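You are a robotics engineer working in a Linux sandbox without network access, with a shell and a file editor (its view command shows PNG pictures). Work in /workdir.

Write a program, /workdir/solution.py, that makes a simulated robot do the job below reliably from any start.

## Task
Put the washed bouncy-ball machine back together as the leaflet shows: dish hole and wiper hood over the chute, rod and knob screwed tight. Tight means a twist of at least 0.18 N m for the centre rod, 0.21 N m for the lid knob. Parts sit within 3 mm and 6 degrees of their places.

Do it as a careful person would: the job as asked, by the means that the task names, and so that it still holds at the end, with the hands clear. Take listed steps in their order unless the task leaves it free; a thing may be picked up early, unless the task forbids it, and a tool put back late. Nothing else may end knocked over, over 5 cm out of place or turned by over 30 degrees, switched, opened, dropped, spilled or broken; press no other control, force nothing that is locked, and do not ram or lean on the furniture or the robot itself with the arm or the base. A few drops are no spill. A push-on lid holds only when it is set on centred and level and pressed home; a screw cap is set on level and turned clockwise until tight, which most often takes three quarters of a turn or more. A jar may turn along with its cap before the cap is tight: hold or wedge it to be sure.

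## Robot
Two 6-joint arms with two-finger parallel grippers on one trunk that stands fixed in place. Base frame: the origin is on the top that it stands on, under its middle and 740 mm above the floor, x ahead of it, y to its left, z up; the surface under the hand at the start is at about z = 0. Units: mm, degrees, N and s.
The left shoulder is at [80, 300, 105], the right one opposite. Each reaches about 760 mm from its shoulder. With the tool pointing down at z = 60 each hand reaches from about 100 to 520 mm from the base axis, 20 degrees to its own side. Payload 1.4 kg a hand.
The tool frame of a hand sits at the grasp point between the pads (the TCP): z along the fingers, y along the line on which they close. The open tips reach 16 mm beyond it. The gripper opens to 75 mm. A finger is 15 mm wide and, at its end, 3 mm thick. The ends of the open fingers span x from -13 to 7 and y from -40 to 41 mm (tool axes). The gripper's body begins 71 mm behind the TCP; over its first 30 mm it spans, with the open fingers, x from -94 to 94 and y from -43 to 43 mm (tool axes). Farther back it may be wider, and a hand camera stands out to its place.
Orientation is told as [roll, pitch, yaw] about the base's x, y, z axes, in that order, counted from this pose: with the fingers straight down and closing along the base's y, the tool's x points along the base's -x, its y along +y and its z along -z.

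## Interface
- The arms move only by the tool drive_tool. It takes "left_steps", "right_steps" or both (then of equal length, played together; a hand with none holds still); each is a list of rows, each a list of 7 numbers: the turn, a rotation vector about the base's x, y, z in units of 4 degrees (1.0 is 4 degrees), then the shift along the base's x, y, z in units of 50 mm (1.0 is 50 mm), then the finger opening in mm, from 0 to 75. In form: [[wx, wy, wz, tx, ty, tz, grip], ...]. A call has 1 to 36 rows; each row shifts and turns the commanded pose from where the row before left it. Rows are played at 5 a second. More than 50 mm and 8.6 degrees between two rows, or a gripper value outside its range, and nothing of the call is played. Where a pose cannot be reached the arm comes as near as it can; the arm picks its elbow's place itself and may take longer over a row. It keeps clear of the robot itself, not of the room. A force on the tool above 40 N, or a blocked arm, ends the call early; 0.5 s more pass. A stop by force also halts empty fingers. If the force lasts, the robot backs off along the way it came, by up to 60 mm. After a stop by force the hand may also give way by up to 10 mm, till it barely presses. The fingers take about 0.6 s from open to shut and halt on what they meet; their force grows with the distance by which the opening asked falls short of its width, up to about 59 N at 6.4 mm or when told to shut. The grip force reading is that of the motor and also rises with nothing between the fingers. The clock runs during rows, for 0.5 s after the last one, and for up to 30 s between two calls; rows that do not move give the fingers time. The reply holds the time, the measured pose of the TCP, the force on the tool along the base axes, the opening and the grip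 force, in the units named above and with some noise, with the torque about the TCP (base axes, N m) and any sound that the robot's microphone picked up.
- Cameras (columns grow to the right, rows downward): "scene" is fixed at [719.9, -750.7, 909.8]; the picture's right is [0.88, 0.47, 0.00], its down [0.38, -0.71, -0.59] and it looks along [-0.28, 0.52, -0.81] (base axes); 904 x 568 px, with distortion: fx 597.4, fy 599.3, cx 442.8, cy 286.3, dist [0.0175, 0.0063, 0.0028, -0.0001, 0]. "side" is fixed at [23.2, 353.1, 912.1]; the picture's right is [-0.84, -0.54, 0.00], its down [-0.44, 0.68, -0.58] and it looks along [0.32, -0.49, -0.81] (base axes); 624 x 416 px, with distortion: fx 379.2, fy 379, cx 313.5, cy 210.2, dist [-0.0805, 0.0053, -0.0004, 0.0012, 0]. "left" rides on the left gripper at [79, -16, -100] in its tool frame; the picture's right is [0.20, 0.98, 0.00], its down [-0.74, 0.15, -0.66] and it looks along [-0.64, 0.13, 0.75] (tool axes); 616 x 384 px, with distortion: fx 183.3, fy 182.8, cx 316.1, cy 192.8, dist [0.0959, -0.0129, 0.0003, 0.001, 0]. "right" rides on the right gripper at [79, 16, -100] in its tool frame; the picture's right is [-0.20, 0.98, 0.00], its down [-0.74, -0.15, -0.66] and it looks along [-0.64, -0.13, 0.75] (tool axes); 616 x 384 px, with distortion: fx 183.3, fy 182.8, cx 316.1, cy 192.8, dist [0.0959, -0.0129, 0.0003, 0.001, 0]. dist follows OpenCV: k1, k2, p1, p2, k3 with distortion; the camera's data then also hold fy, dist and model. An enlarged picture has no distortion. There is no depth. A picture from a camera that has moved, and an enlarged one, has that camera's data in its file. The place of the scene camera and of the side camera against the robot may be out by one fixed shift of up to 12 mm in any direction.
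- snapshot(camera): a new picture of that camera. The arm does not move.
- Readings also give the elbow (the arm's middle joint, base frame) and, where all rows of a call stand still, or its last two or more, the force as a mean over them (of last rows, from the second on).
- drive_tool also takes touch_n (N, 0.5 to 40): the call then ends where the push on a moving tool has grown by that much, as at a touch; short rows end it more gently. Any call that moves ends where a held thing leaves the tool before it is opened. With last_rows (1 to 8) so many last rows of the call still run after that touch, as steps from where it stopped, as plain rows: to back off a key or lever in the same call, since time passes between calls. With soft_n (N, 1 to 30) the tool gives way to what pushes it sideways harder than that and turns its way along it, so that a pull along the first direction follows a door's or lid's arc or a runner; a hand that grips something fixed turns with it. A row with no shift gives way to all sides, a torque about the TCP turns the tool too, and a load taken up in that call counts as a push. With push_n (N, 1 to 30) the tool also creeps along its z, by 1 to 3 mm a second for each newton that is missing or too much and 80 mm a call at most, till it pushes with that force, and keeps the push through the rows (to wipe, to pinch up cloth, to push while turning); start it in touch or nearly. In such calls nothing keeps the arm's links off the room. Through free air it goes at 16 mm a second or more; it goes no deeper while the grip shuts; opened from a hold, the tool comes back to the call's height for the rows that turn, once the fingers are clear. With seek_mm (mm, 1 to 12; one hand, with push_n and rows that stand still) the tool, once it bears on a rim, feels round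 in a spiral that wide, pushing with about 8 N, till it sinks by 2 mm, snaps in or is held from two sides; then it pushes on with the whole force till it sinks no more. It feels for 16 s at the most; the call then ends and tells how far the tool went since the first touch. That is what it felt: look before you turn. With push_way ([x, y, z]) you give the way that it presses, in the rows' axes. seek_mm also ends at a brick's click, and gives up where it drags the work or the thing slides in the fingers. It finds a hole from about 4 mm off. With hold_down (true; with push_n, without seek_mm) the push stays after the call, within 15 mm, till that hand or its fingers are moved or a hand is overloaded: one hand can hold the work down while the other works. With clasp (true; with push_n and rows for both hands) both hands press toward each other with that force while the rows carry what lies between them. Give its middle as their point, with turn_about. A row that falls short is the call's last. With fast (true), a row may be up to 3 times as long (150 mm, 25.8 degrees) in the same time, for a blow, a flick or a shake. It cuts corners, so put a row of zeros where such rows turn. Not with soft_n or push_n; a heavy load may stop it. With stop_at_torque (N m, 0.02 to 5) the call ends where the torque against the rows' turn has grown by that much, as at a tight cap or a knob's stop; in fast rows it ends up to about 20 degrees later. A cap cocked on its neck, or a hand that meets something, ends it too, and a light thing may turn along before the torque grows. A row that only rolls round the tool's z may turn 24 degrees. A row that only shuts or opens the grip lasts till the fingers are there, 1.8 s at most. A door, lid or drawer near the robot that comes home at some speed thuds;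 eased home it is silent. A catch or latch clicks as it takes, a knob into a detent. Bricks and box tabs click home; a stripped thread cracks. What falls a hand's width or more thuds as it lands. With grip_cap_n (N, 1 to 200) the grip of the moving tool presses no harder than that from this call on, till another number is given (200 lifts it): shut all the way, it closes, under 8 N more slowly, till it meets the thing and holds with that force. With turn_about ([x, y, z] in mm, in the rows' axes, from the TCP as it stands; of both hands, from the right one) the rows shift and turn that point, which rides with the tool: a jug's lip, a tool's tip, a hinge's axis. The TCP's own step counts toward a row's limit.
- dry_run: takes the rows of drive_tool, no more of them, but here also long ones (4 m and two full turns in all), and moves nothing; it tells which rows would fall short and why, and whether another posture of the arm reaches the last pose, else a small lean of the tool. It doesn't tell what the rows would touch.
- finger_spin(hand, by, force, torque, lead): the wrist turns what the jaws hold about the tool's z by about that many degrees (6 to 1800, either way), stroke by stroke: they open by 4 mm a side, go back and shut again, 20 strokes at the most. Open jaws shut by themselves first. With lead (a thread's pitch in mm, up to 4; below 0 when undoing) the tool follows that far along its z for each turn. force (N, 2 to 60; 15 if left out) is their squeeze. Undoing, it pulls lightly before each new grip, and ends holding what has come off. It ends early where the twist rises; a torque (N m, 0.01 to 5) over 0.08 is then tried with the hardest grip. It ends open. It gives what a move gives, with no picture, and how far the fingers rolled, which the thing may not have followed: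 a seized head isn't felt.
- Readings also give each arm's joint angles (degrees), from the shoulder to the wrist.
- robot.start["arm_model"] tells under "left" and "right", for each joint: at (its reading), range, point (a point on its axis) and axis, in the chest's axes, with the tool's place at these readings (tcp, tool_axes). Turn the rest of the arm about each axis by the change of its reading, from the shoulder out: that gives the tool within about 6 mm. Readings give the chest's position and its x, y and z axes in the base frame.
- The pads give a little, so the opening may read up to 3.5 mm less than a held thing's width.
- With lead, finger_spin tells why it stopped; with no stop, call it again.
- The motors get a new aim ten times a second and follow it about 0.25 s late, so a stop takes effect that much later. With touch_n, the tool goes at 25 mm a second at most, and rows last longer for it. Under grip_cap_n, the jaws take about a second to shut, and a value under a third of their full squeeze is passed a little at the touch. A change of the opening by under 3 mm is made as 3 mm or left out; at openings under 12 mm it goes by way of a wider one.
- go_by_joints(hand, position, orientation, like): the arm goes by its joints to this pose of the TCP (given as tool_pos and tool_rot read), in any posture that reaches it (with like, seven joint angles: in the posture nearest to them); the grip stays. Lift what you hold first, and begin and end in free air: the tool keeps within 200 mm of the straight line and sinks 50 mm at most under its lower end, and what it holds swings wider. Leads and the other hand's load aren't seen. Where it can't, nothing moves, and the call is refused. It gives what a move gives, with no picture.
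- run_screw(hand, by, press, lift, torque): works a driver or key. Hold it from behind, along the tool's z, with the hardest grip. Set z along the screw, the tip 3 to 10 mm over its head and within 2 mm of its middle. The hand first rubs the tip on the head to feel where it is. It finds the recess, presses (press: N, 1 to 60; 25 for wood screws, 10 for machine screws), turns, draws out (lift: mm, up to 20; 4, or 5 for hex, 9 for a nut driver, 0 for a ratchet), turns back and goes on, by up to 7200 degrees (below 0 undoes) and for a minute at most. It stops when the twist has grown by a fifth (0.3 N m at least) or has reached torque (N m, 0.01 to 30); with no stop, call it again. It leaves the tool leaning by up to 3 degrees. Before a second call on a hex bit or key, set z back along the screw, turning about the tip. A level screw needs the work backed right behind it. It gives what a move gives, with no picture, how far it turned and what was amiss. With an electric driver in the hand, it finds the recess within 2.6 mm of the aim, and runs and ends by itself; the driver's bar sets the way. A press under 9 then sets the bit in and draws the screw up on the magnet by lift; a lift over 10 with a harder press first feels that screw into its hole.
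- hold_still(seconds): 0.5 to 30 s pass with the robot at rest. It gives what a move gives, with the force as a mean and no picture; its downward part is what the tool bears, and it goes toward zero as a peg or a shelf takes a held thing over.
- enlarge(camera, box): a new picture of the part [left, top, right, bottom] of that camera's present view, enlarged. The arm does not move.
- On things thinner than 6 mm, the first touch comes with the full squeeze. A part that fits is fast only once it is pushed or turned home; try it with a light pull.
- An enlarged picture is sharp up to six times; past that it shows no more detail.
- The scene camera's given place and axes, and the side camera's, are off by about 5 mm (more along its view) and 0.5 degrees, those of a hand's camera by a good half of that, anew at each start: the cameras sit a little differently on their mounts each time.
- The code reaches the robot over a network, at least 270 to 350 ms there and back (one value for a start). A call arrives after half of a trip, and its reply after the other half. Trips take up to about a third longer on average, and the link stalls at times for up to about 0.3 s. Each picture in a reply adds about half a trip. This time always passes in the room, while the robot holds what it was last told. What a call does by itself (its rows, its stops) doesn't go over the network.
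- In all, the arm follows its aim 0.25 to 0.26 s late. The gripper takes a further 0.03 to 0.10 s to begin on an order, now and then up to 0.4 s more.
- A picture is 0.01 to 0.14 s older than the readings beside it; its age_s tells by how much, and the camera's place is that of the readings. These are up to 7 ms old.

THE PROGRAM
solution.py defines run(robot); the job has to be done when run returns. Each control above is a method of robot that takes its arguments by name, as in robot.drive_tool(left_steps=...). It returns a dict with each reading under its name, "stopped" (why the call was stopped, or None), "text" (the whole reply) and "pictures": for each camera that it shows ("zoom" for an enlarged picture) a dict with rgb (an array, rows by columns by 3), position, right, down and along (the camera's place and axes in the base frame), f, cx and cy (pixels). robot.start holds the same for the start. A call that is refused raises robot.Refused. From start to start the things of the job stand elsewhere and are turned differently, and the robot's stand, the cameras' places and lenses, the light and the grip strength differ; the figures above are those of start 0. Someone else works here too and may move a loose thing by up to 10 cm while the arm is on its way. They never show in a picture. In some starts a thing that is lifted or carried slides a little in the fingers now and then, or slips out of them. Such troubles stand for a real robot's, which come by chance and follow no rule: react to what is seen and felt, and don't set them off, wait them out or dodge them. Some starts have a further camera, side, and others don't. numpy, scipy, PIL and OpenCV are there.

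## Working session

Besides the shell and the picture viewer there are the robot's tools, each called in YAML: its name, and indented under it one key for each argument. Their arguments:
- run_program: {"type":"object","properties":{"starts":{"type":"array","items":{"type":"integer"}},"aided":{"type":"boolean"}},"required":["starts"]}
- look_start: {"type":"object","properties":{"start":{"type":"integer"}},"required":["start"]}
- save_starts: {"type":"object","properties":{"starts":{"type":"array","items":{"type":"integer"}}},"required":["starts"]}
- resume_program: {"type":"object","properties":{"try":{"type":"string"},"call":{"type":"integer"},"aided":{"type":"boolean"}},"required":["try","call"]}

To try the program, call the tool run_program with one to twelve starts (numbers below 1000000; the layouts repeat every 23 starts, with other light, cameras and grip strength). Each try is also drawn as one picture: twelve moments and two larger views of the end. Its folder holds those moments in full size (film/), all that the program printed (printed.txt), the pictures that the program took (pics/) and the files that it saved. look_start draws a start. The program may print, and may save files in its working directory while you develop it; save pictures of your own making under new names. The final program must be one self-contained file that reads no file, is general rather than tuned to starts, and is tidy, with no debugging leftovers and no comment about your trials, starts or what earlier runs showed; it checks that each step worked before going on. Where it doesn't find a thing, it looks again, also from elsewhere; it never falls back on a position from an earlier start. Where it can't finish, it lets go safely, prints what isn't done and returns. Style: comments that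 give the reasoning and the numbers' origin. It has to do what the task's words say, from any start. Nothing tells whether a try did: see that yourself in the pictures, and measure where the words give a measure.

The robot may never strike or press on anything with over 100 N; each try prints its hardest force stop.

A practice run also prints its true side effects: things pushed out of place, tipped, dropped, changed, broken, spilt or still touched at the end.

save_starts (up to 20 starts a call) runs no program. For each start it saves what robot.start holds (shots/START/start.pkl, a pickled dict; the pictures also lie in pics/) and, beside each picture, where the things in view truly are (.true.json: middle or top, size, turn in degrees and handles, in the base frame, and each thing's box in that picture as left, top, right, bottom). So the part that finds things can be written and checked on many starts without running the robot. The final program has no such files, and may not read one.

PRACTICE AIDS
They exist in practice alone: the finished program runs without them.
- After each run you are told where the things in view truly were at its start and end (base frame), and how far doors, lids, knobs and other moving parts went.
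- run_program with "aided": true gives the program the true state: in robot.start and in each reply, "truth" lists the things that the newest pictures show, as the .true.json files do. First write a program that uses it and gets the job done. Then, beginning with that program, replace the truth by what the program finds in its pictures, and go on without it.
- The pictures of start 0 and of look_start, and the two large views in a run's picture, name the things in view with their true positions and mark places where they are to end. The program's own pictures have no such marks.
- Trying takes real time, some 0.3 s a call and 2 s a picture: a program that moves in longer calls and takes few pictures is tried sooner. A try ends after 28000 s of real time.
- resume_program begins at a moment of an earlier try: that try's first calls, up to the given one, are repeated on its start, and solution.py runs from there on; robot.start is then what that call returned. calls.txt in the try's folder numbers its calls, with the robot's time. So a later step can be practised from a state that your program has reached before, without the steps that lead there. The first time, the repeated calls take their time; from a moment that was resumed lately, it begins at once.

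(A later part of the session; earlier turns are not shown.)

resume_program:
  try: "018_start23"
  call: 119
  aided: true

```text
start 23: the program ran to its end; ended at 1043 s after 285 calls; force stops 0; side effects: none; picture: runs/019_start23/film.png
truly, at the start (base frame, mm): machine foot middle [286.0, -188.0, 82.0], turned -118.0 degrees; coin cup middle [470.0, -169.0, 18.0], turned 143.0 degrees; ball chute middle [107.0, 50.0, 17.0], turned 13.0 degrees; machine body middle [481.0, 120.0, 50.0], turned 76.0 degrees; coin mechanism middle [367.0, -2.0, 27.0], turned 115.0 degrees; hopper dish middle [238.0, 179.0, 19.0], turned 71.0 degrees; pocket wheel middle [403.0, -331.0, 12.0], turned -37.0 degrees; wiper plate middle [510.0, -249.0, 12.0], turned -28.0 degrees; clear globe middle [682.0, -430.0, 50.0], turned -133.0 degrees; machine lid middle [516.0, -527.0, 16.0], turned -61.0 degrees; centre rod middle [643.0, -337.0, 58.0], turned -29.0 degrees; lid knob middle [579.0, -350.0, 10.0], turned -34.0 degrees; sealed jar of bouncy balls middle [346.0, 389.0, 61.0], turned -45.0 degrees
truly, at the end (base frame, mm): machine foot middle [286.0, -189.0, 82.0], turned -119.0 degrees; coin cup middle [470.0, -169.0, 18.0], turned 143.0 degrees; ball chute middle [107.0, 50.0, 17.0], turned 13.0 degrees; machine body middle [481.0, 120.0, 50.0], turned 76.0 degrees; coin mechanism middle [367.0, -2.0, 27.0], turned 115.0 degrees; hopper dish middle [238.0, 179.0, 19.0], turned 71.0 degrees; pocket wheel middle [403.0, -331.0, 12.0], turned -37.0 degrees; wiper plate middle [510.0, -249.0, 12.0], turned -28.0 degrees; clear globe middle [682.0, -430.0, 50.0], turned -133.0 degrees; machine lid middle [516.0, -527.0, 16.0], turned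 -61.0 degrees; centre rod middle [236.0, -157.0, 25.0], turned 48.0 degrees; lid knob middle [579.0, -350.0, 10.0], turned -34.0 degrees; sealed jar of bouncy balls middle [346.0, 389.0, 61.0], turned -45.0 degrees
```

resume_program:
  try: "017_start16"
  call: 381
  aided: true

```text
start 16: the program ran to its end; ended at 1964 s after 393 calls; force stops 0; side effects: bm globe is still touched; picture: runs/020_start16/film.png
truly, at the start (base frame, mm): machine foot middle [344.0, -49.0, 82.0], turned 100.0 degrees; coin cup middle [375.0, 96.0, 18.0], turned -21.0 degrees; ball chute middle [555.0, 93.0, 17.0], turned 143.0 degrees; machine body middle [538.0, 237.0, 50.0], turned 103.0 degrees; coin mechanism middle [516.0, -1.0, 27.0], turned 152.0 degrees; hopper dish middle [205.0, 129.0, 19.0], turned 72.0 degrees; pocket wheel middle [234.0, -283.0, 12.0], turned -94.0 degrees; wiper plate middle [369.0, -270.0, 12.0], turned 156.0 degrees; clear globe middle [370.0, -565.0, 50.0], turned -109.0 degrees; machine lid middle [143.0, -496.0, 16.0], turned 43.0 degrees; centre rod middle [498.0, -279.0, 58.0], turned -87.0 degrees; lid knob middle [268.0, -432.0, 10.0], turned -95.0 degrees; ball machine leaflet middle [644.0, -347.0, 133.0], turned -92.0 degrees; sealed jar of bouncy balls middle [670.0, 280.0, 61.0], turned -90.0 degrees
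truly, at the end (base frame, mm): machine foot middle [342.0, -49.0, 82.0], turned 99.0 degrees; coin cup middle [306.0, -54.0, 30.0], turned 99.0 degrees; ball chute middle [379.0, -42.0, 29.0], turned 100.0 degrees; machine body middle [334.0, -50.0, 62.0], turned 99.0 degrees; coin mechanism middle [388.0, -41.0, 83.0], turned 99.0 degrees; hopper dish middle [334.0, -50.0, 124.0], turned 99.0 degrees; pocket wheel middle [335.0, -51.0, 128.0], turned 99.0 degrees; wiper plate middle [339.0, -50.0, 141.0], turned 94.0 degrees; clear globe middle [336.0, -49.0, 206.0], turned 51.0 degrees; machine lid middle [143.0, -496.0, 16.0], turned 43.0 degrees; centre rod middle [334.0, -50.0, 211.0], turned -135.0 degrees; lid knob middle [268.0, -432.0, 10.0], turned -95.0 degrees
ERR ^^^^^^^^^^^^^
  File "solution.py", line 1601, in insert
    raise Trouble("the %s doesn't go in" % name)
<run_path>.Trouble: the globe doesn't go in
```

```bash
cd /workdir; grep -n "TRUTH\|STOP\|TEXT" runs/019_start23/log.txt | head -12| cut -c1-260; echo; grep -A75 "STOP" runs/020_start16/log.txt | head -60 | cut -c1-240
```

```text
2:   TRUTH [298.0, -193.0, 222.0] -16.0 2 [164.0, 280.0] [286.0, -188.0, 82.0] -118.0 tool yaw 74.6
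4:     TEXT right hand out of reach, approached as far as the arm can: row 1 (row 1: the arm can't take that pose from this posture; short by 0.0 mm and 4.0 degrees) | heard: thud
24:   TRUTH [236.0, -156.0, 25.0] 49.0 97 [1.0, 48.0] [286.0, -188.0, 82.0] -118.0 tool yaw 75.5
41:     TEXT stopped in row 11 (right hand): the held thing left the tool; the commanded pose is now the measured one
42:   TRUTH [236.0, -157.0, 25.0] 48.0 97 [1.0, 48.0] [286.0, -189.0, 82.0] -119.0 tool yaw 115.4
43:STOP at stroke 9 34.38334286051867
46:   TRUTH [236.0, -157.0, 25.0] 48.0 97 [1.0, 48.0] [286.0, -189.0, 82.0] -119.0 tool yaw 112.7
49:   TRUTH [236.0, -157.0, 25.0] 48.0 97 [1.0, 48.0] [286.0, -189.0, 82.0] -119.0 tool yaw 109.8
52:   TRUTH [236.0, -157.0, 25.0] 48.0 97 [1.0, 48.0] [286.0, -189.0, 82.0] -119.0 tool yaw 106.7
55:   TRUTH [236.0, -157.0, 25.0] 48.0 97 [1.0, 48.0] [286.0, -189.0, 82.0] -119.0 tool yaw 103.6
58:   TRUTH [236.0, -157.0, 25.0] 48.0 97 [1.0, 48.0] [286.0, -189.0, 82.0] -119.0 tool yaw 100.4
61:   TRUTH [236.0, -157.0, 25.0] 48.0 97 [1.0, 48.0] [286.0, -189.0, 82.0] -119.0 tool yaw 97.8

STOP at stroke 12 63.37192428400379
  #461 t1046 driv r n3  [331.8, -45.9, 206.0] F [0.0, 1.9, 1.1] M [-0.01, -0.02, -0.03] w 26.0  
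  #462 t1051 driv r n19  [334.6, -48.4, 199.0] F [-1.5, -0.9, -0.5] M [0.0, 0.03, -0.07] w 26.0  
  #463 t1053 driv r n3  [336.9, -47.5, 199.4] F [1.2, 0.6, 0.3] M [0.04, 0.64, 0.03] w 7.0  
  #464 t1060 driv r n23 {'stop_at_torque': 0.2} [330.0, -44.3, 199.4] F [2.6, -1.2, 0.8] M [-0.03, 0.33, 0.02] w 6.8  
  #465 t1061 driv r n3  [325.8, -46.5, 196.1] F [0.2, -1.4, -0.8] M [0.01, -0.05, 0.04] w 25.8  
  #466 t1066 driv r n19  [334.2, -49.2, 198.6] F [-1.5, -0.4, -1.0] M [-0.04, -0.01, -0.04] w 25.8  
  #467 t1068 driv r n3  [336.8, -48.7, 199.2] F [1.2, 0.8, -0.4] M [-0.19, 0.8, 0.05] w 7.2  
  #468 t1074 driv r n23 {'stop_at_torque': 0.2} [329.1, -44.5, 198.8] F [1.2, -0.7, 2.4] M [0.26, -0.16, 0.17] w 7.0  
  #469 t1076 driv r n3  [324.9, -46.0, 195.0] F [0.8, -1.2, 0.2] M [-0.01, -0.03, 0.0] w 26.0  
  #470 t1081 driv r n19  [335.6, -49.1, 197.6] F [-2.1, 0.2, -0.4] M [-0.01, -0.05, -0.02] w 26.0  
  #471 t1082 driv r n3  [337.3, -48.6, 198.2] F [1.3, 1.4, 0.2] M [-0.22, 0.76, 0.04] w 7.2  
  #472 t1089 driv r n23 {'stop_at_torque': 0.2} [329.3, -44.3, 197.6] F [0.2, -2.7, -0.4] M [0.14, 0.01, 0.02] w 7.0  
   TRUTH [335.0, -50.0, 214.0] -33.0 0 [156.0, 272.0] [343.0, -49.0, 82.0] 100.0 tool yaw 100.4
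  #474 t1091 driv r n3  [327.1, -47.0, 196.2] F [0.7, -1.2, 0.8] M [0.01, -0.13, -0.05] w 26.0  
  #475 t1096 driv r n19  [335.2, -48.8, 196.6] F [-2.0, 0.2, -2.1] M [-0.02, 0.0, -0.01] w 26.0  
  #476 t1097 driv r n3  [337.1, -48.4, 197.4] F [0.2, 0.3, 0.1] M [-0.17, 0.74, 0.01] w 7.2  
  #477 t1104 driv r n23 {'stop_at_torque': 0.2} [329.7, -44.4, 197.2] F [0.6, -2.4, 0.5] M [0.1, -0.03, 0.03] w 7.0  
  #478 t1105 driv r n3  [326.8, -47.2, 195.4] F [-0.8, -1.3, -1.0] M [0.05, -0.11, -0.05] w 26.0  
  #479 t1110 driv r n19  [335.0, -47.6, 198.6] F [-5.1, -1.7, -5.4] M [0.06, 0.0, -0.05] w 26.0  
  #480 t1112 driv r n3  [337.1, -48.1, 198.6] F [0.8, 0.5, -0.9] M [-0.14, 0.63, 0.02] w 7.2  
  #481 t1119 driv r n23 {'stop_at_torque': 0.2} [329.8, -44.3, 198.4] F [0.7, -2.2, 0.2] M [-0.01, 0.12, 0.04] w 7.0  
  #482 t1120 driv r n3  [326.2, -45.4, 196.8] F [-0.5, -1.6, 1.4] M [0.07, -0.1, 0.05] w 26.0  
  #483 t1125 driv r n19  [335.5, -47.9, 198.6] F [-2.9, -1.6, -3.1] M [0.02, -0.07, 0.03] w 26.0  
  #484 t1126 driv r n3  [336.6, -47.3, 198.9] F [-0.5, -0.5, 0.4] M [0.2, 0.48, -0.02] w 7.0  
  #485 t1134 driv r n23 {'stop_at_torque': 0.2} [329.9, -44.3, 198.6] F [1.5, -1.4, 0.9] M [-0.01, 0.24, 0.03] w 7.0  
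  #486 t1135 driv r n3  [325.8, -45.4, 195.8] F [0.6, -0.9, -0.7] M [0.03, -0.06, 0.05] w 26.0  
  #487 t1140 driv r n19  [334.6, -48.9, 198.3] F [-3.1, -1.4, -0.9] M [-0.01, 0.01, -0.02] w 26.0  
  #488 t1142 driv r n3  [336.9, -48.6, 198.5] F [-0.9, 0.3, 0.6] M [-0.18, 0.54, -0.02] w 7.0  
  #489 t1148 driv r n23 {'stop_at_torque': 0.2} [329.4, -44.4, 198.1] F [-0.3, -1.6, -0.1] M [0.07, -0.16, 0.09] w 7.0  
  #490 t1150 driv r n3  [326.3, -46.5, 195.0] F [-0.8, -0.8, 0.2] M [0.01, -0.08, 0.02] w 26.0  
  #491 t1154 driv r n19  [335.0, -48.4, 196.6] F [-1.8, -0.2, -1.1] M [-0.01, -0.01, -0.02] w 26.0  
  #492 t1156 driv r n3  [337.0, -48.2, 196.9] F [1.4, 1.2, -0.7] M [-0.26, 0.88, 0.03] w 7.2  
  #493 t1159 driv r n23 {'stop_at_torque': 0.2} [337.4, -48.8, 196.7] F [-1.2, 0.0, 0.4] M [-0.06, 0.02, 0.02] w 6.8 stopped in row 5 (right hand): the torque grew by the amount asked; the commanded pose is now the measured one 
     TEXT stopped in row 5 (right hand): the torque grew by the amount asked; the commanded pose is now the measured one
   TRUTH [335.0, -50.0, 213.0] 28.0 0 [155.0, 271.0] [343.0, -49.0, 82.0] 100.0 tool yaw 171.3
STOP at stroke 20 3.218105743991066
  #495 t1161 driv r n3  [336.9, -48.9, 196.9] F [1.2, 1.6, 1.3] M [-0.11, -0.04, 0.03] w 6.8  
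     aim 6.2
   TRUTH [335.0, -50.0, 213.0] 25.0 0 [155.0, 271.0] [343.0, -49.0, 82.0] 100.0 tool yaw 168.8
  #497 t1162 driv r n3  [336.3, -48.3, 196.9] F [0.8, 0.5, 0.5] M [0.09, -0.24, 0.12] w 6.8  
     aim 9.2
   TRUTH [335.0, -50.0, 213.0] 23.0 0 [155.0, 271.0] [343.0, -49.0, 82.0] 100.0 tool yaw 166.2
  #499 t1164 driv r n3  [336.4, -48.7, 197.0] F [1.6, 1.7, 2.1] M [-0.2, -0.05, 0.05] w 6.8  
     aim 12.2
   TRUTH [335.0, -50.0, 213.0] 20.0 0 [155.0, 271.0] [343.0, -49.0, 82.0] 100.0 tool yaw 163.0
  #501 t1166 driv r n3  [335.8, -48.3, 197.0] F [1.6, 1.0, 3.1] M [-0.19, -0.21, 0.07] w 6.8  
     aim 15.2
   TRUTH [335.0, -50.0, 213.0] 17.0 0 [155.0, 271.0] [343.0, -49.0, 82.0] 100.0 tool yaw 160.2
  #503 t1168 driv r n3  [335.9, -48.8, 197.2] F [2.3, 1.8, 2.4] M [-0.32, -0.01, 0.03] w 6.8  
     aim 18.2
   TRUTH [335.0, -50.0, 213.0] 14.0 0 [155.0, 271.0] [343.0, -49.0, 82.0] 100.0 tool yaw 156.7
  #505 t1170 driv r n3  [335.4, -48.7, 197.4] F [1.5, 1.4, 1.3] M [-0.16, -0.2, 0.08] w 6.8  
     aim 21.2
   TRUTH [335.0, -50.0, 213.0] 12.0 0 [155.0, 271.0] [343.0, -49.0, 82.0] 100.0 tool yaw 154.3
  #507 t1172 driv r n3  [334.9, -48.3, 197.5] F [2.4, 2.0, 1.3] M [-0.39, 0.06, 0.1] w 6.8  
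     aim 24.2
   TRUTH [335.0, -50.0, 213.0] 9.0 0 [155.0, 271.0] [343.0, -49.0, 82.0] 100.0 tool yaw 151.3
  #509 t1174 driv r n3  [334.5, -48.1, 197.7] F [2.4, 2.0, 1.9] M [-0.26, -0.05, 0.04] w 6.8  
     aim 27.2
```

```bash
cd /workdir; grep -v "approach" runs/020_start16/log.txt | sed -n '14,42p' | cut -c1-200; echo ...; grep -n "STOP" runs/020_start16/log.txt; awk '/STOP at stroke (29|3[0-9])/{f=1} f' runs/020_start16/log.txt | grep -v TEXT | head -50 | cut -c1-170
```

```text
  #392 t838 driv r n8  [496.2, -273.6, 156.1] F [0.9, -0.2, -1.2] M [0.03, -0.03, 0.05] w 7.0  
  #393 t846 driv r n36  [315.6, -200.3, 319.8] F [-0.8, 0.2, -5.2] M [0.0, -0.07, -0.1] w 7.0  
  #394 t851 driv r n21  [219.0, -158.9, 244.4] F [-0.1, 0.1, 1.0] M [-0.02, 0.0, 0.0] w 7.0  
 see #395 right 0.3s foot 0.89/190; cup? 0.00/0; chut? 0.00/0; body 0.85/254; mech? 0.00/0; dish 0.72/382; whee 0.84/200; wipe 0.77/429 TRUE [-88.1 137.5  45.5] yaw -1 tilt 1 (#395) BELIEF [-88.  135.
 see #396 right 0.5s jar 0.48/500 
  #397 t856 driv r n12  [336.1, -50.5, 237.2] F [-2.2, -1.2, -2.6] M [-0.01, 0.0, 0.04] w 7.0  
 see #398 right 0.4s rod 0.81/167; foot 0.68/19; cup? 0.00/0; chut? 0.00/0; body? 0.00/0; mech? 0.00/0; dish 0.73/215; whee 0.87/225; wipe 0.83/435 TRUE [-3.2  2.7 38.5] yaw 0 tilt 1 (#398) BELIEF [-0
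  #399 t861 driv r n15  [339.9, -46.4, 215.3] F [1.8, 1.0, -0.2] M [0.0, 0.0, 0.04] w 7.0  
 see #400 right 0.3s rod 0.77/160; foot 0.66/12; cup? 0.00/0; chut? 0.00/0; body? 0.00/0; mech? 0.00/0; dish 0.75/176; whee 0.87/180; wipe 0.86/424 TRUE [-0.1 -2.9 16.5] yaw -1 tilt 1 (#400) BELIEF [ 
  #401 t865 driv r n11  [336.5, -48.5, 215.8] F [2.1, 0.1, -0.1] M [-0.02, 0.02, 0.02] w 7.0  
 see #402 right 0.3s rod 0.79/159; foot 0.00/0; cup? 0.00/0; chut? 0.00/0; body? 0.00/0; mech? 0.00/0; dish 0.75/175; whee 0.88/181; wipe 0.87/422 TRUE [-1.4  1.4 16.5] yaw 0 tilt 0 (#402) BELIEF [-0.
== state rod_over at call 402
  #403 t868 driv r n3  [336.6, -48.1, 211.8] F [1.2, 0.3, -0.6] M [0.02, 0.03, 0.03] w 7.0  
  #404 t869 driv r n3  [336.5, -47.8, 208.4] F [6.7, 2.0, 3.7] M [0.08, -0.04, 0.05] w 7.0  
  #405 t871 driv r n3  [337.4, -47.3, 206.0] F [4.2, 1.4, 2.3] M [-0.26, 0.26, 0.01] w 7.0  
  #406 t872 driv r n3  [336.9, -46.8, 205.5] F [-0.6, -2.3, -0.7] M [-0.13, 0.66, 0.13] w 7.0  
lower False 5.890545192639961
 see #407 right 0.4s rod 0.77/160; foot 0.00/0; cup? 0.00/0; chut? 0.00/0; body? 0.00/0; mech? 0.00/0; dish 0.77/172; whee 0.91/180; wipe 0.79/390 TRUE [-0.6  0.2  6.5] yaw -1 tilt 0 (#407) BELIEF [ 1
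  #408 t879 driv r n23 {'stop_at_torque': 0.2} [330.8, -44.4, 205.1] F [0.9, -1.3, -0.9] M [-0.14, 0.01, 0.07] w 7.0  
   TRUTH [336.0, -50.0, 217.0] -4.0 0 [159.0, 275.0] [344.0, -48.0, 82.0] 100.0 tool yaw 100.0
  #410 t881 driv r n3  [327.8, -45.4, 204.2] F [-0.4, -0.6, -0.5] M [0.03, -0.09, 0.0] w 26.0  
  #411 t885 driv r n19  [337.9, -49.2, 207.4] F [-1.7, -0.7, -1.8] M [-0.02, -0.01, -0.03] w 26.0  
  #412 t887 driv r n3  [338.0, -49.1, 207.6] F [1.3, 1.3, 1.0] M [-0.25, 0.43, 0.03] w 7.0  
  #413 t893 driv r n23 {'stop_at_torque': 0.2} [330.2, -44.6, 207.2] F [0.3, -1.1, 0.0] M [0.15, -0.32, 0.03] w 6.8  
  #414 t894 driv r n3  [328.1, -45.8, 202.2] F [0.7, -1.1, -0.7] M [0.04, -0.09, 0.0] w 25.8  
  #415 t899 driv r n19  [337.6, -48.9, 207.0] F [-1.2, 1.1, -0.1] M [-0.04, -0.01, -0.04] w 25.8  
  #416 t901 driv r n3  [337.8, -48.7, 206.9] F [-3.8, -1.8, 0.1] M [-0.1, 0.38, -0.04] w 7.0  
  #417 t907 driv r n23 {'stop_at_torque': 0.2} [330.3, -44.6, 206.9] F [-0.1, -2.0, 0.6] M [0.1, -0.04, 0.08] w 6.8  
  #418 t908 driv r n3  [328.2, -46.0, 203.6] F [0.0, -1.5, -0.1] M [0.01, -0.06, 0.03] w 25.8  
...
88:STOP at stroke 12 63.37192428400379
124:STOP at stroke 20 3.218105743991066
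173:STOP at stroke 21 50.892549270532186
```

```bash
cd /workdir; sed -n '170,330p' runs/020_start16/log.txt | grep -v "TEXT\| n19\|w 2[56]" | sed -e 's/; cup?.*mech? 0.00.0//' | cut -c1-200 | head -70
```

```text
  #526 t1201 driv r n23 {'stop_at_torque': 0.2} [332.1, -47.6, 200.1] F [0.2, -0.7, 0.5] M [0.08, -0.08, -0.05] w 7.0 stopped in row 16 (right hand): the torque grew by the amount asked; the commanded
   TRUTH [335.0, -50.0, 213.0] -62.0 0 [155.0, 271.0] [343.0, -49.0, 82.0] 100.0 tool yaw 123.6
STOP at stroke 21 50.892549270532186
  #530 t1210 driv r n3  [336.5, -47.7, 197.1] F [1.2, -0.6, -0.4] M [-0.05, 0.62, 0.01] w 7.0  
  #531 t1219 driv r n23 {'stop_at_torque': 0.2} [329.4, -44.5, 197.0] F [2.1, -0.6, 1.5] M [-0.15, 0.11, 0.08] w 6.8  
  #534 t1227 driv r n3  [336.7, -49.8, 196.3] F [1.3, 0.3, 0.1] M [-0.14, 0.45, 0.02] w 7.4  
  #535 t1234 driv r n23 {'stop_at_torque': 0.2} [328.0, -44.7, 196.3] F [-0.2, -1.2, 0.5] M [0.08, -0.09, 0.07] w 7.0  
  #538 t1242 driv r n3  [337.0, -49.1, 196.3] F [0.2, 0.2, -0.6] M [-0.14, 0.59, 0.02] w 7.2  
  #539 t1249 driv r n23 {'stop_at_torque': 0.2} [328.8, -44.6, 196.3] F [1.5, -1.2, 0.8] M [0.02, 0.11, 0.07] w 7.0  
  #542 t1257 driv r n3  [336.7, -48.9, 196.1] F [0.2, -0.6, -0.2] M [-0.17, 0.68, 0.04] w 7.2  
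  #543 t1264 driv r n23 {'stop_at_torque': 0.2} [328.8, -44.5, 196.0] F [0.7, -1.3, -0.1] M [0.1, -0.14, 0.04] w 7.0  
   TRUTH [335.0, -50.0, 212.0] 3.0 0 [154.0, 270.0] [343.0, -49.0, 82.0] 100.0 tool yaw 100.4
  #547 t1272 driv r n3  [336.9, -49.1, 196.8] F [0.3, 0.5, 0.4] M [-0.16, 0.45, 0.03] w 7.2  
  #548 t1279 driv r n23 {'stop_at_torque': 0.2} [328.5, -44.5, 196.5] F [-0.3, -1.1, 1.1] M [-0.02, -0.3, 0.06] w 7.0  
  #551 t1287 driv r n3  [336.6, -49.8, 196.6] F [0.4, 0.6, 0.1] M [-0.17, 0.35, 0.01] w 7.4  
  #552 t1296 driv r n23 {'stop_at_torque': 0.2} [328.3, -44.9, 196.2] F [-0.1, -2.3, 1.0] M [-0.1, 0.04, 0.05] w 7.2  
  #555 t1304 driv r n3  [337.0, -49.7, 195.3] F [1.5, 0.5, 1.6] M [-0.18, 0.35, 0.02] w 7.2  
  #556 t1312 driv r n23 {'stop_at_torque': 0.2} [328.4, -44.7, 195.2] F [0.0, -1.7, 0.6] M [-0.09, -0.02, 0.07] w 7.2  
  #559 t1320 driv r n3  [336.5, -49.6, 195.0] F [0.9, 0.4, 0.6] M [0.04, 0.17, -0.04] w 7.2  
  #560 t1329 driv r n23 {'stop_at_torque': 0.2} [328.1, -44.7, 194.6] F [0.5, -0.1, 1.4] M [-0.08, 0.02, 0.07] w 7.2  
  #563 t1337 driv r n3  [336.6, -49.2, 194.5] F [0.0, 0.7, 0.3] M [-0.14, 0.63, 0.01] w 7.4  
  #564 t1344 driv r n23 {'stop_at_torque': 0.2} [328.4, -44.7, 194.5] F [1.8, -1.9, 0.6] M [0.01, 0.08, 0.03] w 7.2  
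   TRUTH [335.0, -50.0, 211.0] -1.0 0 [153.0, 269.0] [343.0, -49.0, 82.0] 100.0 tool yaw 100.4
  #568 t1353 driv r n3  [336.9, -50.0, 196.2] F [-0.2, 0.5, -0.1] M [-0.18, 0.55, 0.03] w 7.2  
  #569 t1361 driv r n23 {'stop_at_torque': 0.2} [328.5, -44.7, 195.9] F [0.9, -0.9, 2.4] M [-0.13, 0.03, 0.09] w 7.2  
  #572 t1369 driv r n3  [336.3, -49.7, 194.6] F [-0.1, 0.1, 0.1] M [-0.09, 0.43, 0.02] w 7.2  
  #573 t1376 driv r n23 {'stop_at_torque': 0.2} [327.4, -44.9, 194.8] F [0.7, -0.1, 2.5] M [-0.09, 0.06, 0.09] w 7.0  
  #576 t1384 driv r n3  [336.6, -49.4, 195.2] F [1.0, 0.1, -0.2] M [-0.31, 0.73, 0.14] w 7.2  
  #577 t1390 driv r n23 {'stop_at_torque': 0.2} [329.5, -44.5, 195.1] F [-0.1, -2.5, 0.0] M [0.13, -0.18, 0.15] w 6.8  
  #580 t1398 driv r n3  [336.7, -49.8, 194.2] F [0.5, 0.1, 0.9] M [-0.3, 0.63, 0.06] w 7.0  
  #581 t1404 driv r n23 {'stop_at_torque': 0.2} [326.6, -45.0, 194.0] F [0.0, -1.9, 0.5] M [-0.03, 0.08, 0.13] w 7.0  
  #584 t1412 driv r n3  [337.0, -48.6, 193.9] F [0.6, 0.1, 0.0] M [-0.25, 0.69, 0.06] w 7.0  
  #585 t1417 driv r n23 {'stop_at_torque': 0.2} [329.4, -44.5, 194.2] F [0.4, -2.0, 0.6] M [0.07, 0.0, 0.17] w 6.8  
   TRUTH [335.0, -50.0, 211.0] -134.0 0 [153.0, 268.0] [343.0, -49.0, 82.0] 100.0 tool yaw 101.0
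  #589 t1425 driv r n3  [336.4, -49.9, 194.6] F [0.6, 1.0, 0.4] M [-0.33, 0.93, 0.1] w 7.2  
  #590 t1431 driv r n23 {'stop_at_torque': 0.2} [326.3, -45.1, 194.4] F [-0.2, -1.6, 1.5] M [0.06, -0.08, 0.09] w 7.0  
  #593 t1439 driv r n3  [336.0, -48.8, 194.6] F [1.7, 0.8, 0.8] M [-0.32, 0.83, 0.11] w 7.2  
  #594 t1445 driv r n23 {'stop_at_torque': 0.2} [329.3, -44.7, 194.4] F [0.6, -1.7, 0.1] M [0.06, -0.05, 0.21] w 6.8  
  #597 t1453 driv r n3  [336.5, -50.1, 194.7] F [-0.1, -0.2, 0.1] M [-0.23, 0.69, 0.07] w 7.2  
  #598 t1459 driv r n23 {'stop_at_torque': 0.2} [325.9, -45.2, 194.9] F [0.0, -1.8, 1.3] M [0.01, -0.01, 0.1] w 7.0  
  #601 t1467 driv r n3  [336.3, -50.4, 193.9] F [1.8, 2.0, 0.3] M [-0.32, 0.83, 0.13] w 7.2  
  #602 t1472 driv r n23 {'stop_at_torque': 0.2} [326.0, -45.2, 194.1] F [-0.4, -1.8, 1.6] M [0.0, -0.03, 0.08] w 7.0  
  #605 t1480 driv r n3  [336.6, -49.8, 194.9] F [2.9, 1.3, 0.3] M [-0.41, 0.95, 0.14] w 7.4  
  #606 t1486 driv r n23 {'stop_at_torque': 0.2} [329.4, -44.6, 194.9] F [1.1, -0.9, 1.4] M [-0.01, 0.01, 0.18] w 6.8  
   TRUTH [335.0, -50.0, 211.0] -134.0 0 [153.0, 268.0] [343.0, -49.0, 82.0] 99.0 tool yaw 101.2
  #610 t1495 driv r n3  [336.6, -50.7, 195.0] F [0.5, 0.6, 0.7] M [-0.24, 0.62, 0.08] w 7.2  
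  #611 t1500 driv r n23 {'stop_at_torque': 0.2} [326.4, -45.2, 194.9] F [0.0, -2.6, 0.8] M [-0.02, 0.08, 0.13] w 7.0  
  #614 t1508 driv r n3  [336.0, -48.3, 194.3] F [0.6, -0.1, 0.0] M [-0.13, 0.61, 0.09] w 7.0  
  #615 t1514 driv r n23 {'stop_at_torque': 0.2} [329.2, -44.7, 194.4] F [1.3, -1.7, 0.6] M [0.03, 0.0, 0.18] w 6.8  
  #618 t1522 driv r n3  [336.2, -49.3, 194.9] F [0.1, 0.1, 0.1] M [-0.22, 0.63, 0.09] w 7.2  
  #619 t1527 driv r n23 {'stop_at_torque': 0.2} [329.2, -44.7, 195.2] F [1.5, -2.4, 0.4] M [-0.06, -0.03, 0.21] w 6.8  
  #622 t1535 driv r n3  [336.5, -50.2, 194.6] F [1.2, 0.4, 1.7] M [-0.24, 0.64, 0.06] w 7.0  
  #623 t1541 driv r n23 {'stop_at_torque': 0.2} [326.3, -45.5, 194.3] F [-0.3, -2.0, 0.0] M [-0.14, 0.01, 0.15] w 7.0  
  #626 t1549 driv r n3  [335.8, -49.6, 193.7] F [-0.6, -1.7, -0.2] M [0.32, 0.3, -0.06] w 7.0  
  #627 t1554 driv r n23 {'stop_at_torque': 0.2} [326.1, -45.5, 193.9] F [-0.3, -1.3, 0.4] M [0.05, -0.09, 0.08] w 7.0  
   TRUTH [335.0, -50.0, 211.0] -134.0 0 [153.0, 268.0] [343.0, -49.0, 82.0] 99.0 tool yaw 101.0
  #631 t1563 driv r n3  [336.4, -49.9, 194.1] F [0.3, 0.3, 0.4] M [-0.34, 0.83, 0.14] w 7.2  
  #632 t1569 driv r n23 {'stop_at_torque': 0.2} [329.2, -44.6, 194.2] F [0.7, -2.1, 0.0] M [0.08, -0.09, 0.16] w 6.8  
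  #635 t1577 driv r n3  [336.2, -50.0, 195.1] F [1.4, -0.1, 0.3] M [-0.17, 0.62, 0.03] w 7.0  
  #636 t1583 driv r n23 {'stop_at_torque': 0.2} [326.1, -45.3, 195.0] F [0.8, -0.6, 2.9] M [-0.02, 0.09, 0.08] w 7.0  
  #639 t1591 driv r n3  [336.4, -49.2, 195.3] F [3.6, 1.6, 1.2] M [-0.35, 0.7, 0.07] w 7.0  
  #640 t1596 driv r n23 {'stop_at_torque': 0.2} [329.1, -44.7, 195.0] F [1.6, -1.1, 0.3] M [-0.04, 0.01, 0.21] w 6.8  
  #643 t1604 driv r n3  [335.7, -48.7, 195.2] F [1.1, 1.6, 0.7] M [-0.22, 0.67, 0.08] w 7.2  
  #644 t1610 driv r n23 {'stop_at_torque': 0.2} [329.2, -44.6, 195.4] F [1.2, -0.2, 2.8] M [-0.03, 0.09, 0.21] w 6.8  
  #647 t1618 driv r n3  [336.0, -49.5, 194.6] F [2.2, 1.2, 0.1] M [-0.37, 0.94, 0.14] w 7.4  
  #648 t1624 driv r n23 {'stop_at_torque': 0.2} [329.0, -44.7, 194.4] F [0.7, -2.0, 1.2] M [0.14, -0.12, 0.16] w 6.8  
   TRUTH [335.0, -50.0, 211.0] -135.0 0 [153.0, 268.0] [343.0, -49.0, 82.0] 99.0 tool yaw 100.6
  #652 t1632 driv r n3  [336.0, -49.7, 194.3] F [1.1, 0.7, -0.2] M [-0.27, 0.68, 0.05] w 7.2  
  #653 t1638 driv r n23 {'stop_at_torque': 0.2} [328.8, -44.5, 194.2] F [2.0, -4.9, 0.3] M [0.12, 0.1, 0.28] w 6.8  
  #656 t1646 driv r n3  [335.5, -49.7, 194.4] F [1.2, -0.1, 0.6] M [-0.27, 0.77, 0.12] w 7.2  
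```

```bash
cd /workdir; sed -n '/>> plan.*globe/,$p' runs/020_start16/log.txt | grep -v "TEXT" | sed -e 's/ [a-z]*? 0.00.0;//g' | cut -c1-260 | head -70 | grep -v " n1[0-9] \| n[2-3][0-9] "
```

```text
>> plan #694 globe
   leg right lean 52 low 82 w 2.6 to seat
>> pick #694 globe
>> approach #694 right  globe
 see #697 right 0.2s glob 0.59/714 err[-0.9 -0.9 -0. ] yaw0.0 tilt0.1/0.0 
 see #698 right 0.2s  
 see #700 right 0.2s glob 0.52/731 err[-0.8 -0.7 -0. ] yaw0.0 tilt0.0/0.0 
 see #702 right 0.2s glob 0.51/722 err[-0.7 -0.7 -0. ] yaw0.0 tilt0.0/0.0 
 see #704 right 0.2s glob 0.53/738 err[-0.7 -0.6 -0. ] yaw0.0 tilt0.0/0.0 
 see #706 right 0.2s glob 0.55/833 err[-0.6 -0.7 -0. ] yaw0.0 tilt0.0/0.0 
  #707 t1798 driv r n3  [420.8, -576.9, 99.3] F [2.9, -1.0, 1.6] M [0.07, 0.04, -0.02] w 4.0  
 see #709 right 0.7s glob 0.58/804 err[-1.2 -1.5  0.3] yaw5.1 tilt0.4/0.0 
>> insert #709 globe
>> approach #709 right  foot
 see #712 right 0.2s foot 0.00/0; dish 0.87/47; wipe? 0.74/16; rod 0.83/134 TRUE [-55.3  58.5 176.6] yaw -5 tilt 2 (#712) BELIEF [-58.3  61.1 178.2   0.3   1.1   2.4]
 see #713 right 0.3s foot 0.00/0 
  #714 t1823 driv r n8  [292.2, -14.9, 383.0] F [-1.1, -0.5, -2.3] M [0.01, 0.04, -0.01] w 4.0  
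 see #715 right 0.8s glob 0.55/805; foot 0.00/0; rod 0.80/58 TRUE [  0.3   0.1 152.6] yaw -5 tilt 0 (#715) BELIEF [ -1.    2.5 153.    0.3   0.4   0.7]
  #716 t1826 driv r n4  [292.2, -14.9, 385.7] F [1.4, 2.0, 2.6] M [0.02, 0.13, 0.04] w 4.0  
 see #718 right 1.1s glob 0.53/772; foot 0.00/0; dish 0.63/184; whee 0.74/226; wipe!! 0.62/317; rod 0.62/226 TRUE [ 3.9 -2.5 18.6] yaw -5 tilt 0 (#718) BELIEF [ 3.7 -1.8 18.8  0.6  0.2 -0.1]
 see #720 right 1.1s glob 0.51/765; foot 0.00/0; dish 0.59/191; whee 0.78/245; wipe!! 0.62/327; rod 0.59/224 TRUE [ 0.3  0.1 19.6] yaw -5 tilt 0 (#720) BELIEF [ 0.6  0.7 19.4  0.   0.1 -0.1]
  #721 t1840 driv r n3  [291.8, -14.0, 248.6] F [0.6, 0.1, 0.5] M [-0.01, 0.06, 0.02] w 4.0  
  #722 t1842 driv r n3  [292.2, -13.8, 244.8] F [0.2, 2.4, 0.8] M [-0.02, 0.13, -0.07] w 4.0  
  #723 t1843 driv r n3  [291.6, -13.7, 242.0] F [1.4, 0.7, -0.5] M [0.01, 0.06, -0.01] w 4.0  
  #724 t1845 driv r n3  [291.7, -13.4, 237.0] F [0.5, 1.9, -0.2] M [0.04, 0.08, 0.02] w 4.0  
  #725 t1846 driv r n3  [291.8, -13.4, 235.0] F [0.6, 1.1, 2.1] M [-0.14, 0.14, -0.05] w 4.0  
  #726 t1848 driv r n3  [290.5, -13.6, 235.6] F [-1.0, 0.6, 3.0] M [-0.32, 0.18, -0.04] w 4.0  
>> sway #726 globe   
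>> sway #727 globe   
 see #729 right 1.7s glob 0.60/675; foot 0.00/0; dish 0.68/230; whee 0.71/308; wipe!! 0.60/359; rod 0.59/202 TRUE [-0.7  0.2  2.6] yaw -5 tilt 0 (#729) BELIEF [ 0.1  1.8  3.3  0.2 -0.  -0.2]
 see #731 right 1.3s glob 0.54/781; foot 0.00/0; dish 0.65/169; whee 0.70/172; wipe 0.62/286; rod 0.64/222 TRUE [ 0.1 -0.9 28.6] yaw -5 tilt 1 (#731) BELIEF [ 1.3 -0.4 29.2  2.6  0.1 -0.7]
  #732 t1870 driv r n9  [293.1, -12.8, 251.6] F [0.6, -0.4, 0.7] M [0.01, 0.08, 0.04] w 4.0  
 see #733 right 0.9s glob 0.52/763; foot 0.00/0; dish 0.56/186; whee 0.73/236; wipe 0.66/321; rod 0.65/218 TRUE [-1.  -1.8 19.6] yaw -7 tilt 0 (#733) BELIEF [-0.4 -0.5 19.7  0.7  0.4 -0.4]
 see #735 right 0.9s glob 0.52/763; foot 0.00/0; dish 0.57/185; whee 0.73/236; wipe 0.72/320; rod 0.60/217 TRUE [ 1.1 -1.1 19.6] yaw 7 tilt 1 (#735) BELIEF [ 0.7 -0.2 19.9 -2.2  0.   0.2]
 see #737 right 1.0s glob 0.55/765; foot 0.00/0; dish 0.59/182; whee 0.79/236; wipe 0.74/322; rod 0.60/217 TRUE [ 1.4  0.9 20.6] yaw -6 tilt 0 (#737) BELIEF [ 1.1  1.5 20.7 -0.8  0.1  0.2]
 see #739 right 0.9s glob 0.54/780; foot 0.00/0; dish 0.62/185; whee 0.76/226; wipe 0.72/317; rod 0.66/217 TRUE [-0.9 -0.8 21.6] yaw -5 tilt 0 (#739) BELIEF [-0.4 -0.3 21.4 -0.3  0.1 -0. ]
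  #740 t1886 driv r n3  [292.3, -14.6, 247.6] F [-0.3, 1.2, 0.9] M [0.01, 0.06, -0.03] w 4.0  
  #741 t1888 driv r n3  [291.8, -15.0, 243.5] F [-0.5, 0.6, -0.6] M [0.02, 0.07, 0.0] w 4.0  
  #742 t1889 driv r n3  [291.6, -14.8, 241.2] F [0.2, 1.8, 1.3] M [-0.02, 0.08, -0.04] w 4.0  
  #743 t1890 driv r n3  [291.0, -13.8, 235.8] F [0.4, 0.9, 0.6] M [0.01, 0.07, -0.02] w 4.0  
  #744 t1892 driv r n3  [290.9, -14.2, 235.0] F [0.3, 0.8, 2.2] M [-0.13, 0.15, -0.05] w 4.0  
  #745 t1893 driv r n3  [290.4, -14.7, 235.2] F [-0.9, 0.5, 3.5] M [-0.34, 0.26, -0.1] w 4.0  
>> sway #745 globe   
 see #748 right 1.0s glob 0.56/778; foot 0.00/0; dish 0.65/165; whee 0.79/179; wipe 0.73/287; rod 0.62/225 TRUE [ 1.1 -1.1 27.6] yaw -5 tilt 1 (#748) BELIEF [ 1.3 -0.8 28.1  0.4 -0.1 -0.3]
  #749 t1907 driv r n9  [292.1, -13.8, 251.1] F [1.2, 0.3, 0.9] M [0.02, 0.04, 0.01] w 4.0  
 see #750 right 0.9s glob 0.54/761; foot 0.00/0; dish 0.60/186; whee 0.76/237; wipe 0.73/325; rod 0.64/216 TRUE [ 1.1 -1.1 19.6] yaw -5 tilt 0 (#750) BELIEF [ 0.8  0.2 19.5  0.4  0.2  0. ]
  #751 t1910 driv r n3  [292.5, -13.1, 247.3] F [1.4, 0.0, -0.2] M [0.0, 0.06, -0.01] w 4.0  
  #752 t1911 driv r n3  [292.0, -15.0, 243.3] F [0.9, 1.0, 0.6] M [0.0, 0.06, -0.02] w 4.0  
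  #753 t1913 driv r n3  [291.7, -14.8, 240.6] F [-0.1, 0.0, 0.8] M [-0.01, 0.07, -0.02] w 4.0  
  #754 t1914 driv r n3  [291.5, -14.3, 236.6] F [0.3, 1.0, -1.0] M [0.0, 0.08, 0.02] w 4.0  
  #755 t1916 driv r n3  [291.4, -14.3, 235.0] F [0.8, 1.2, 0.8] M [-0.19, 0.18, -0.01] w 4.0  
```

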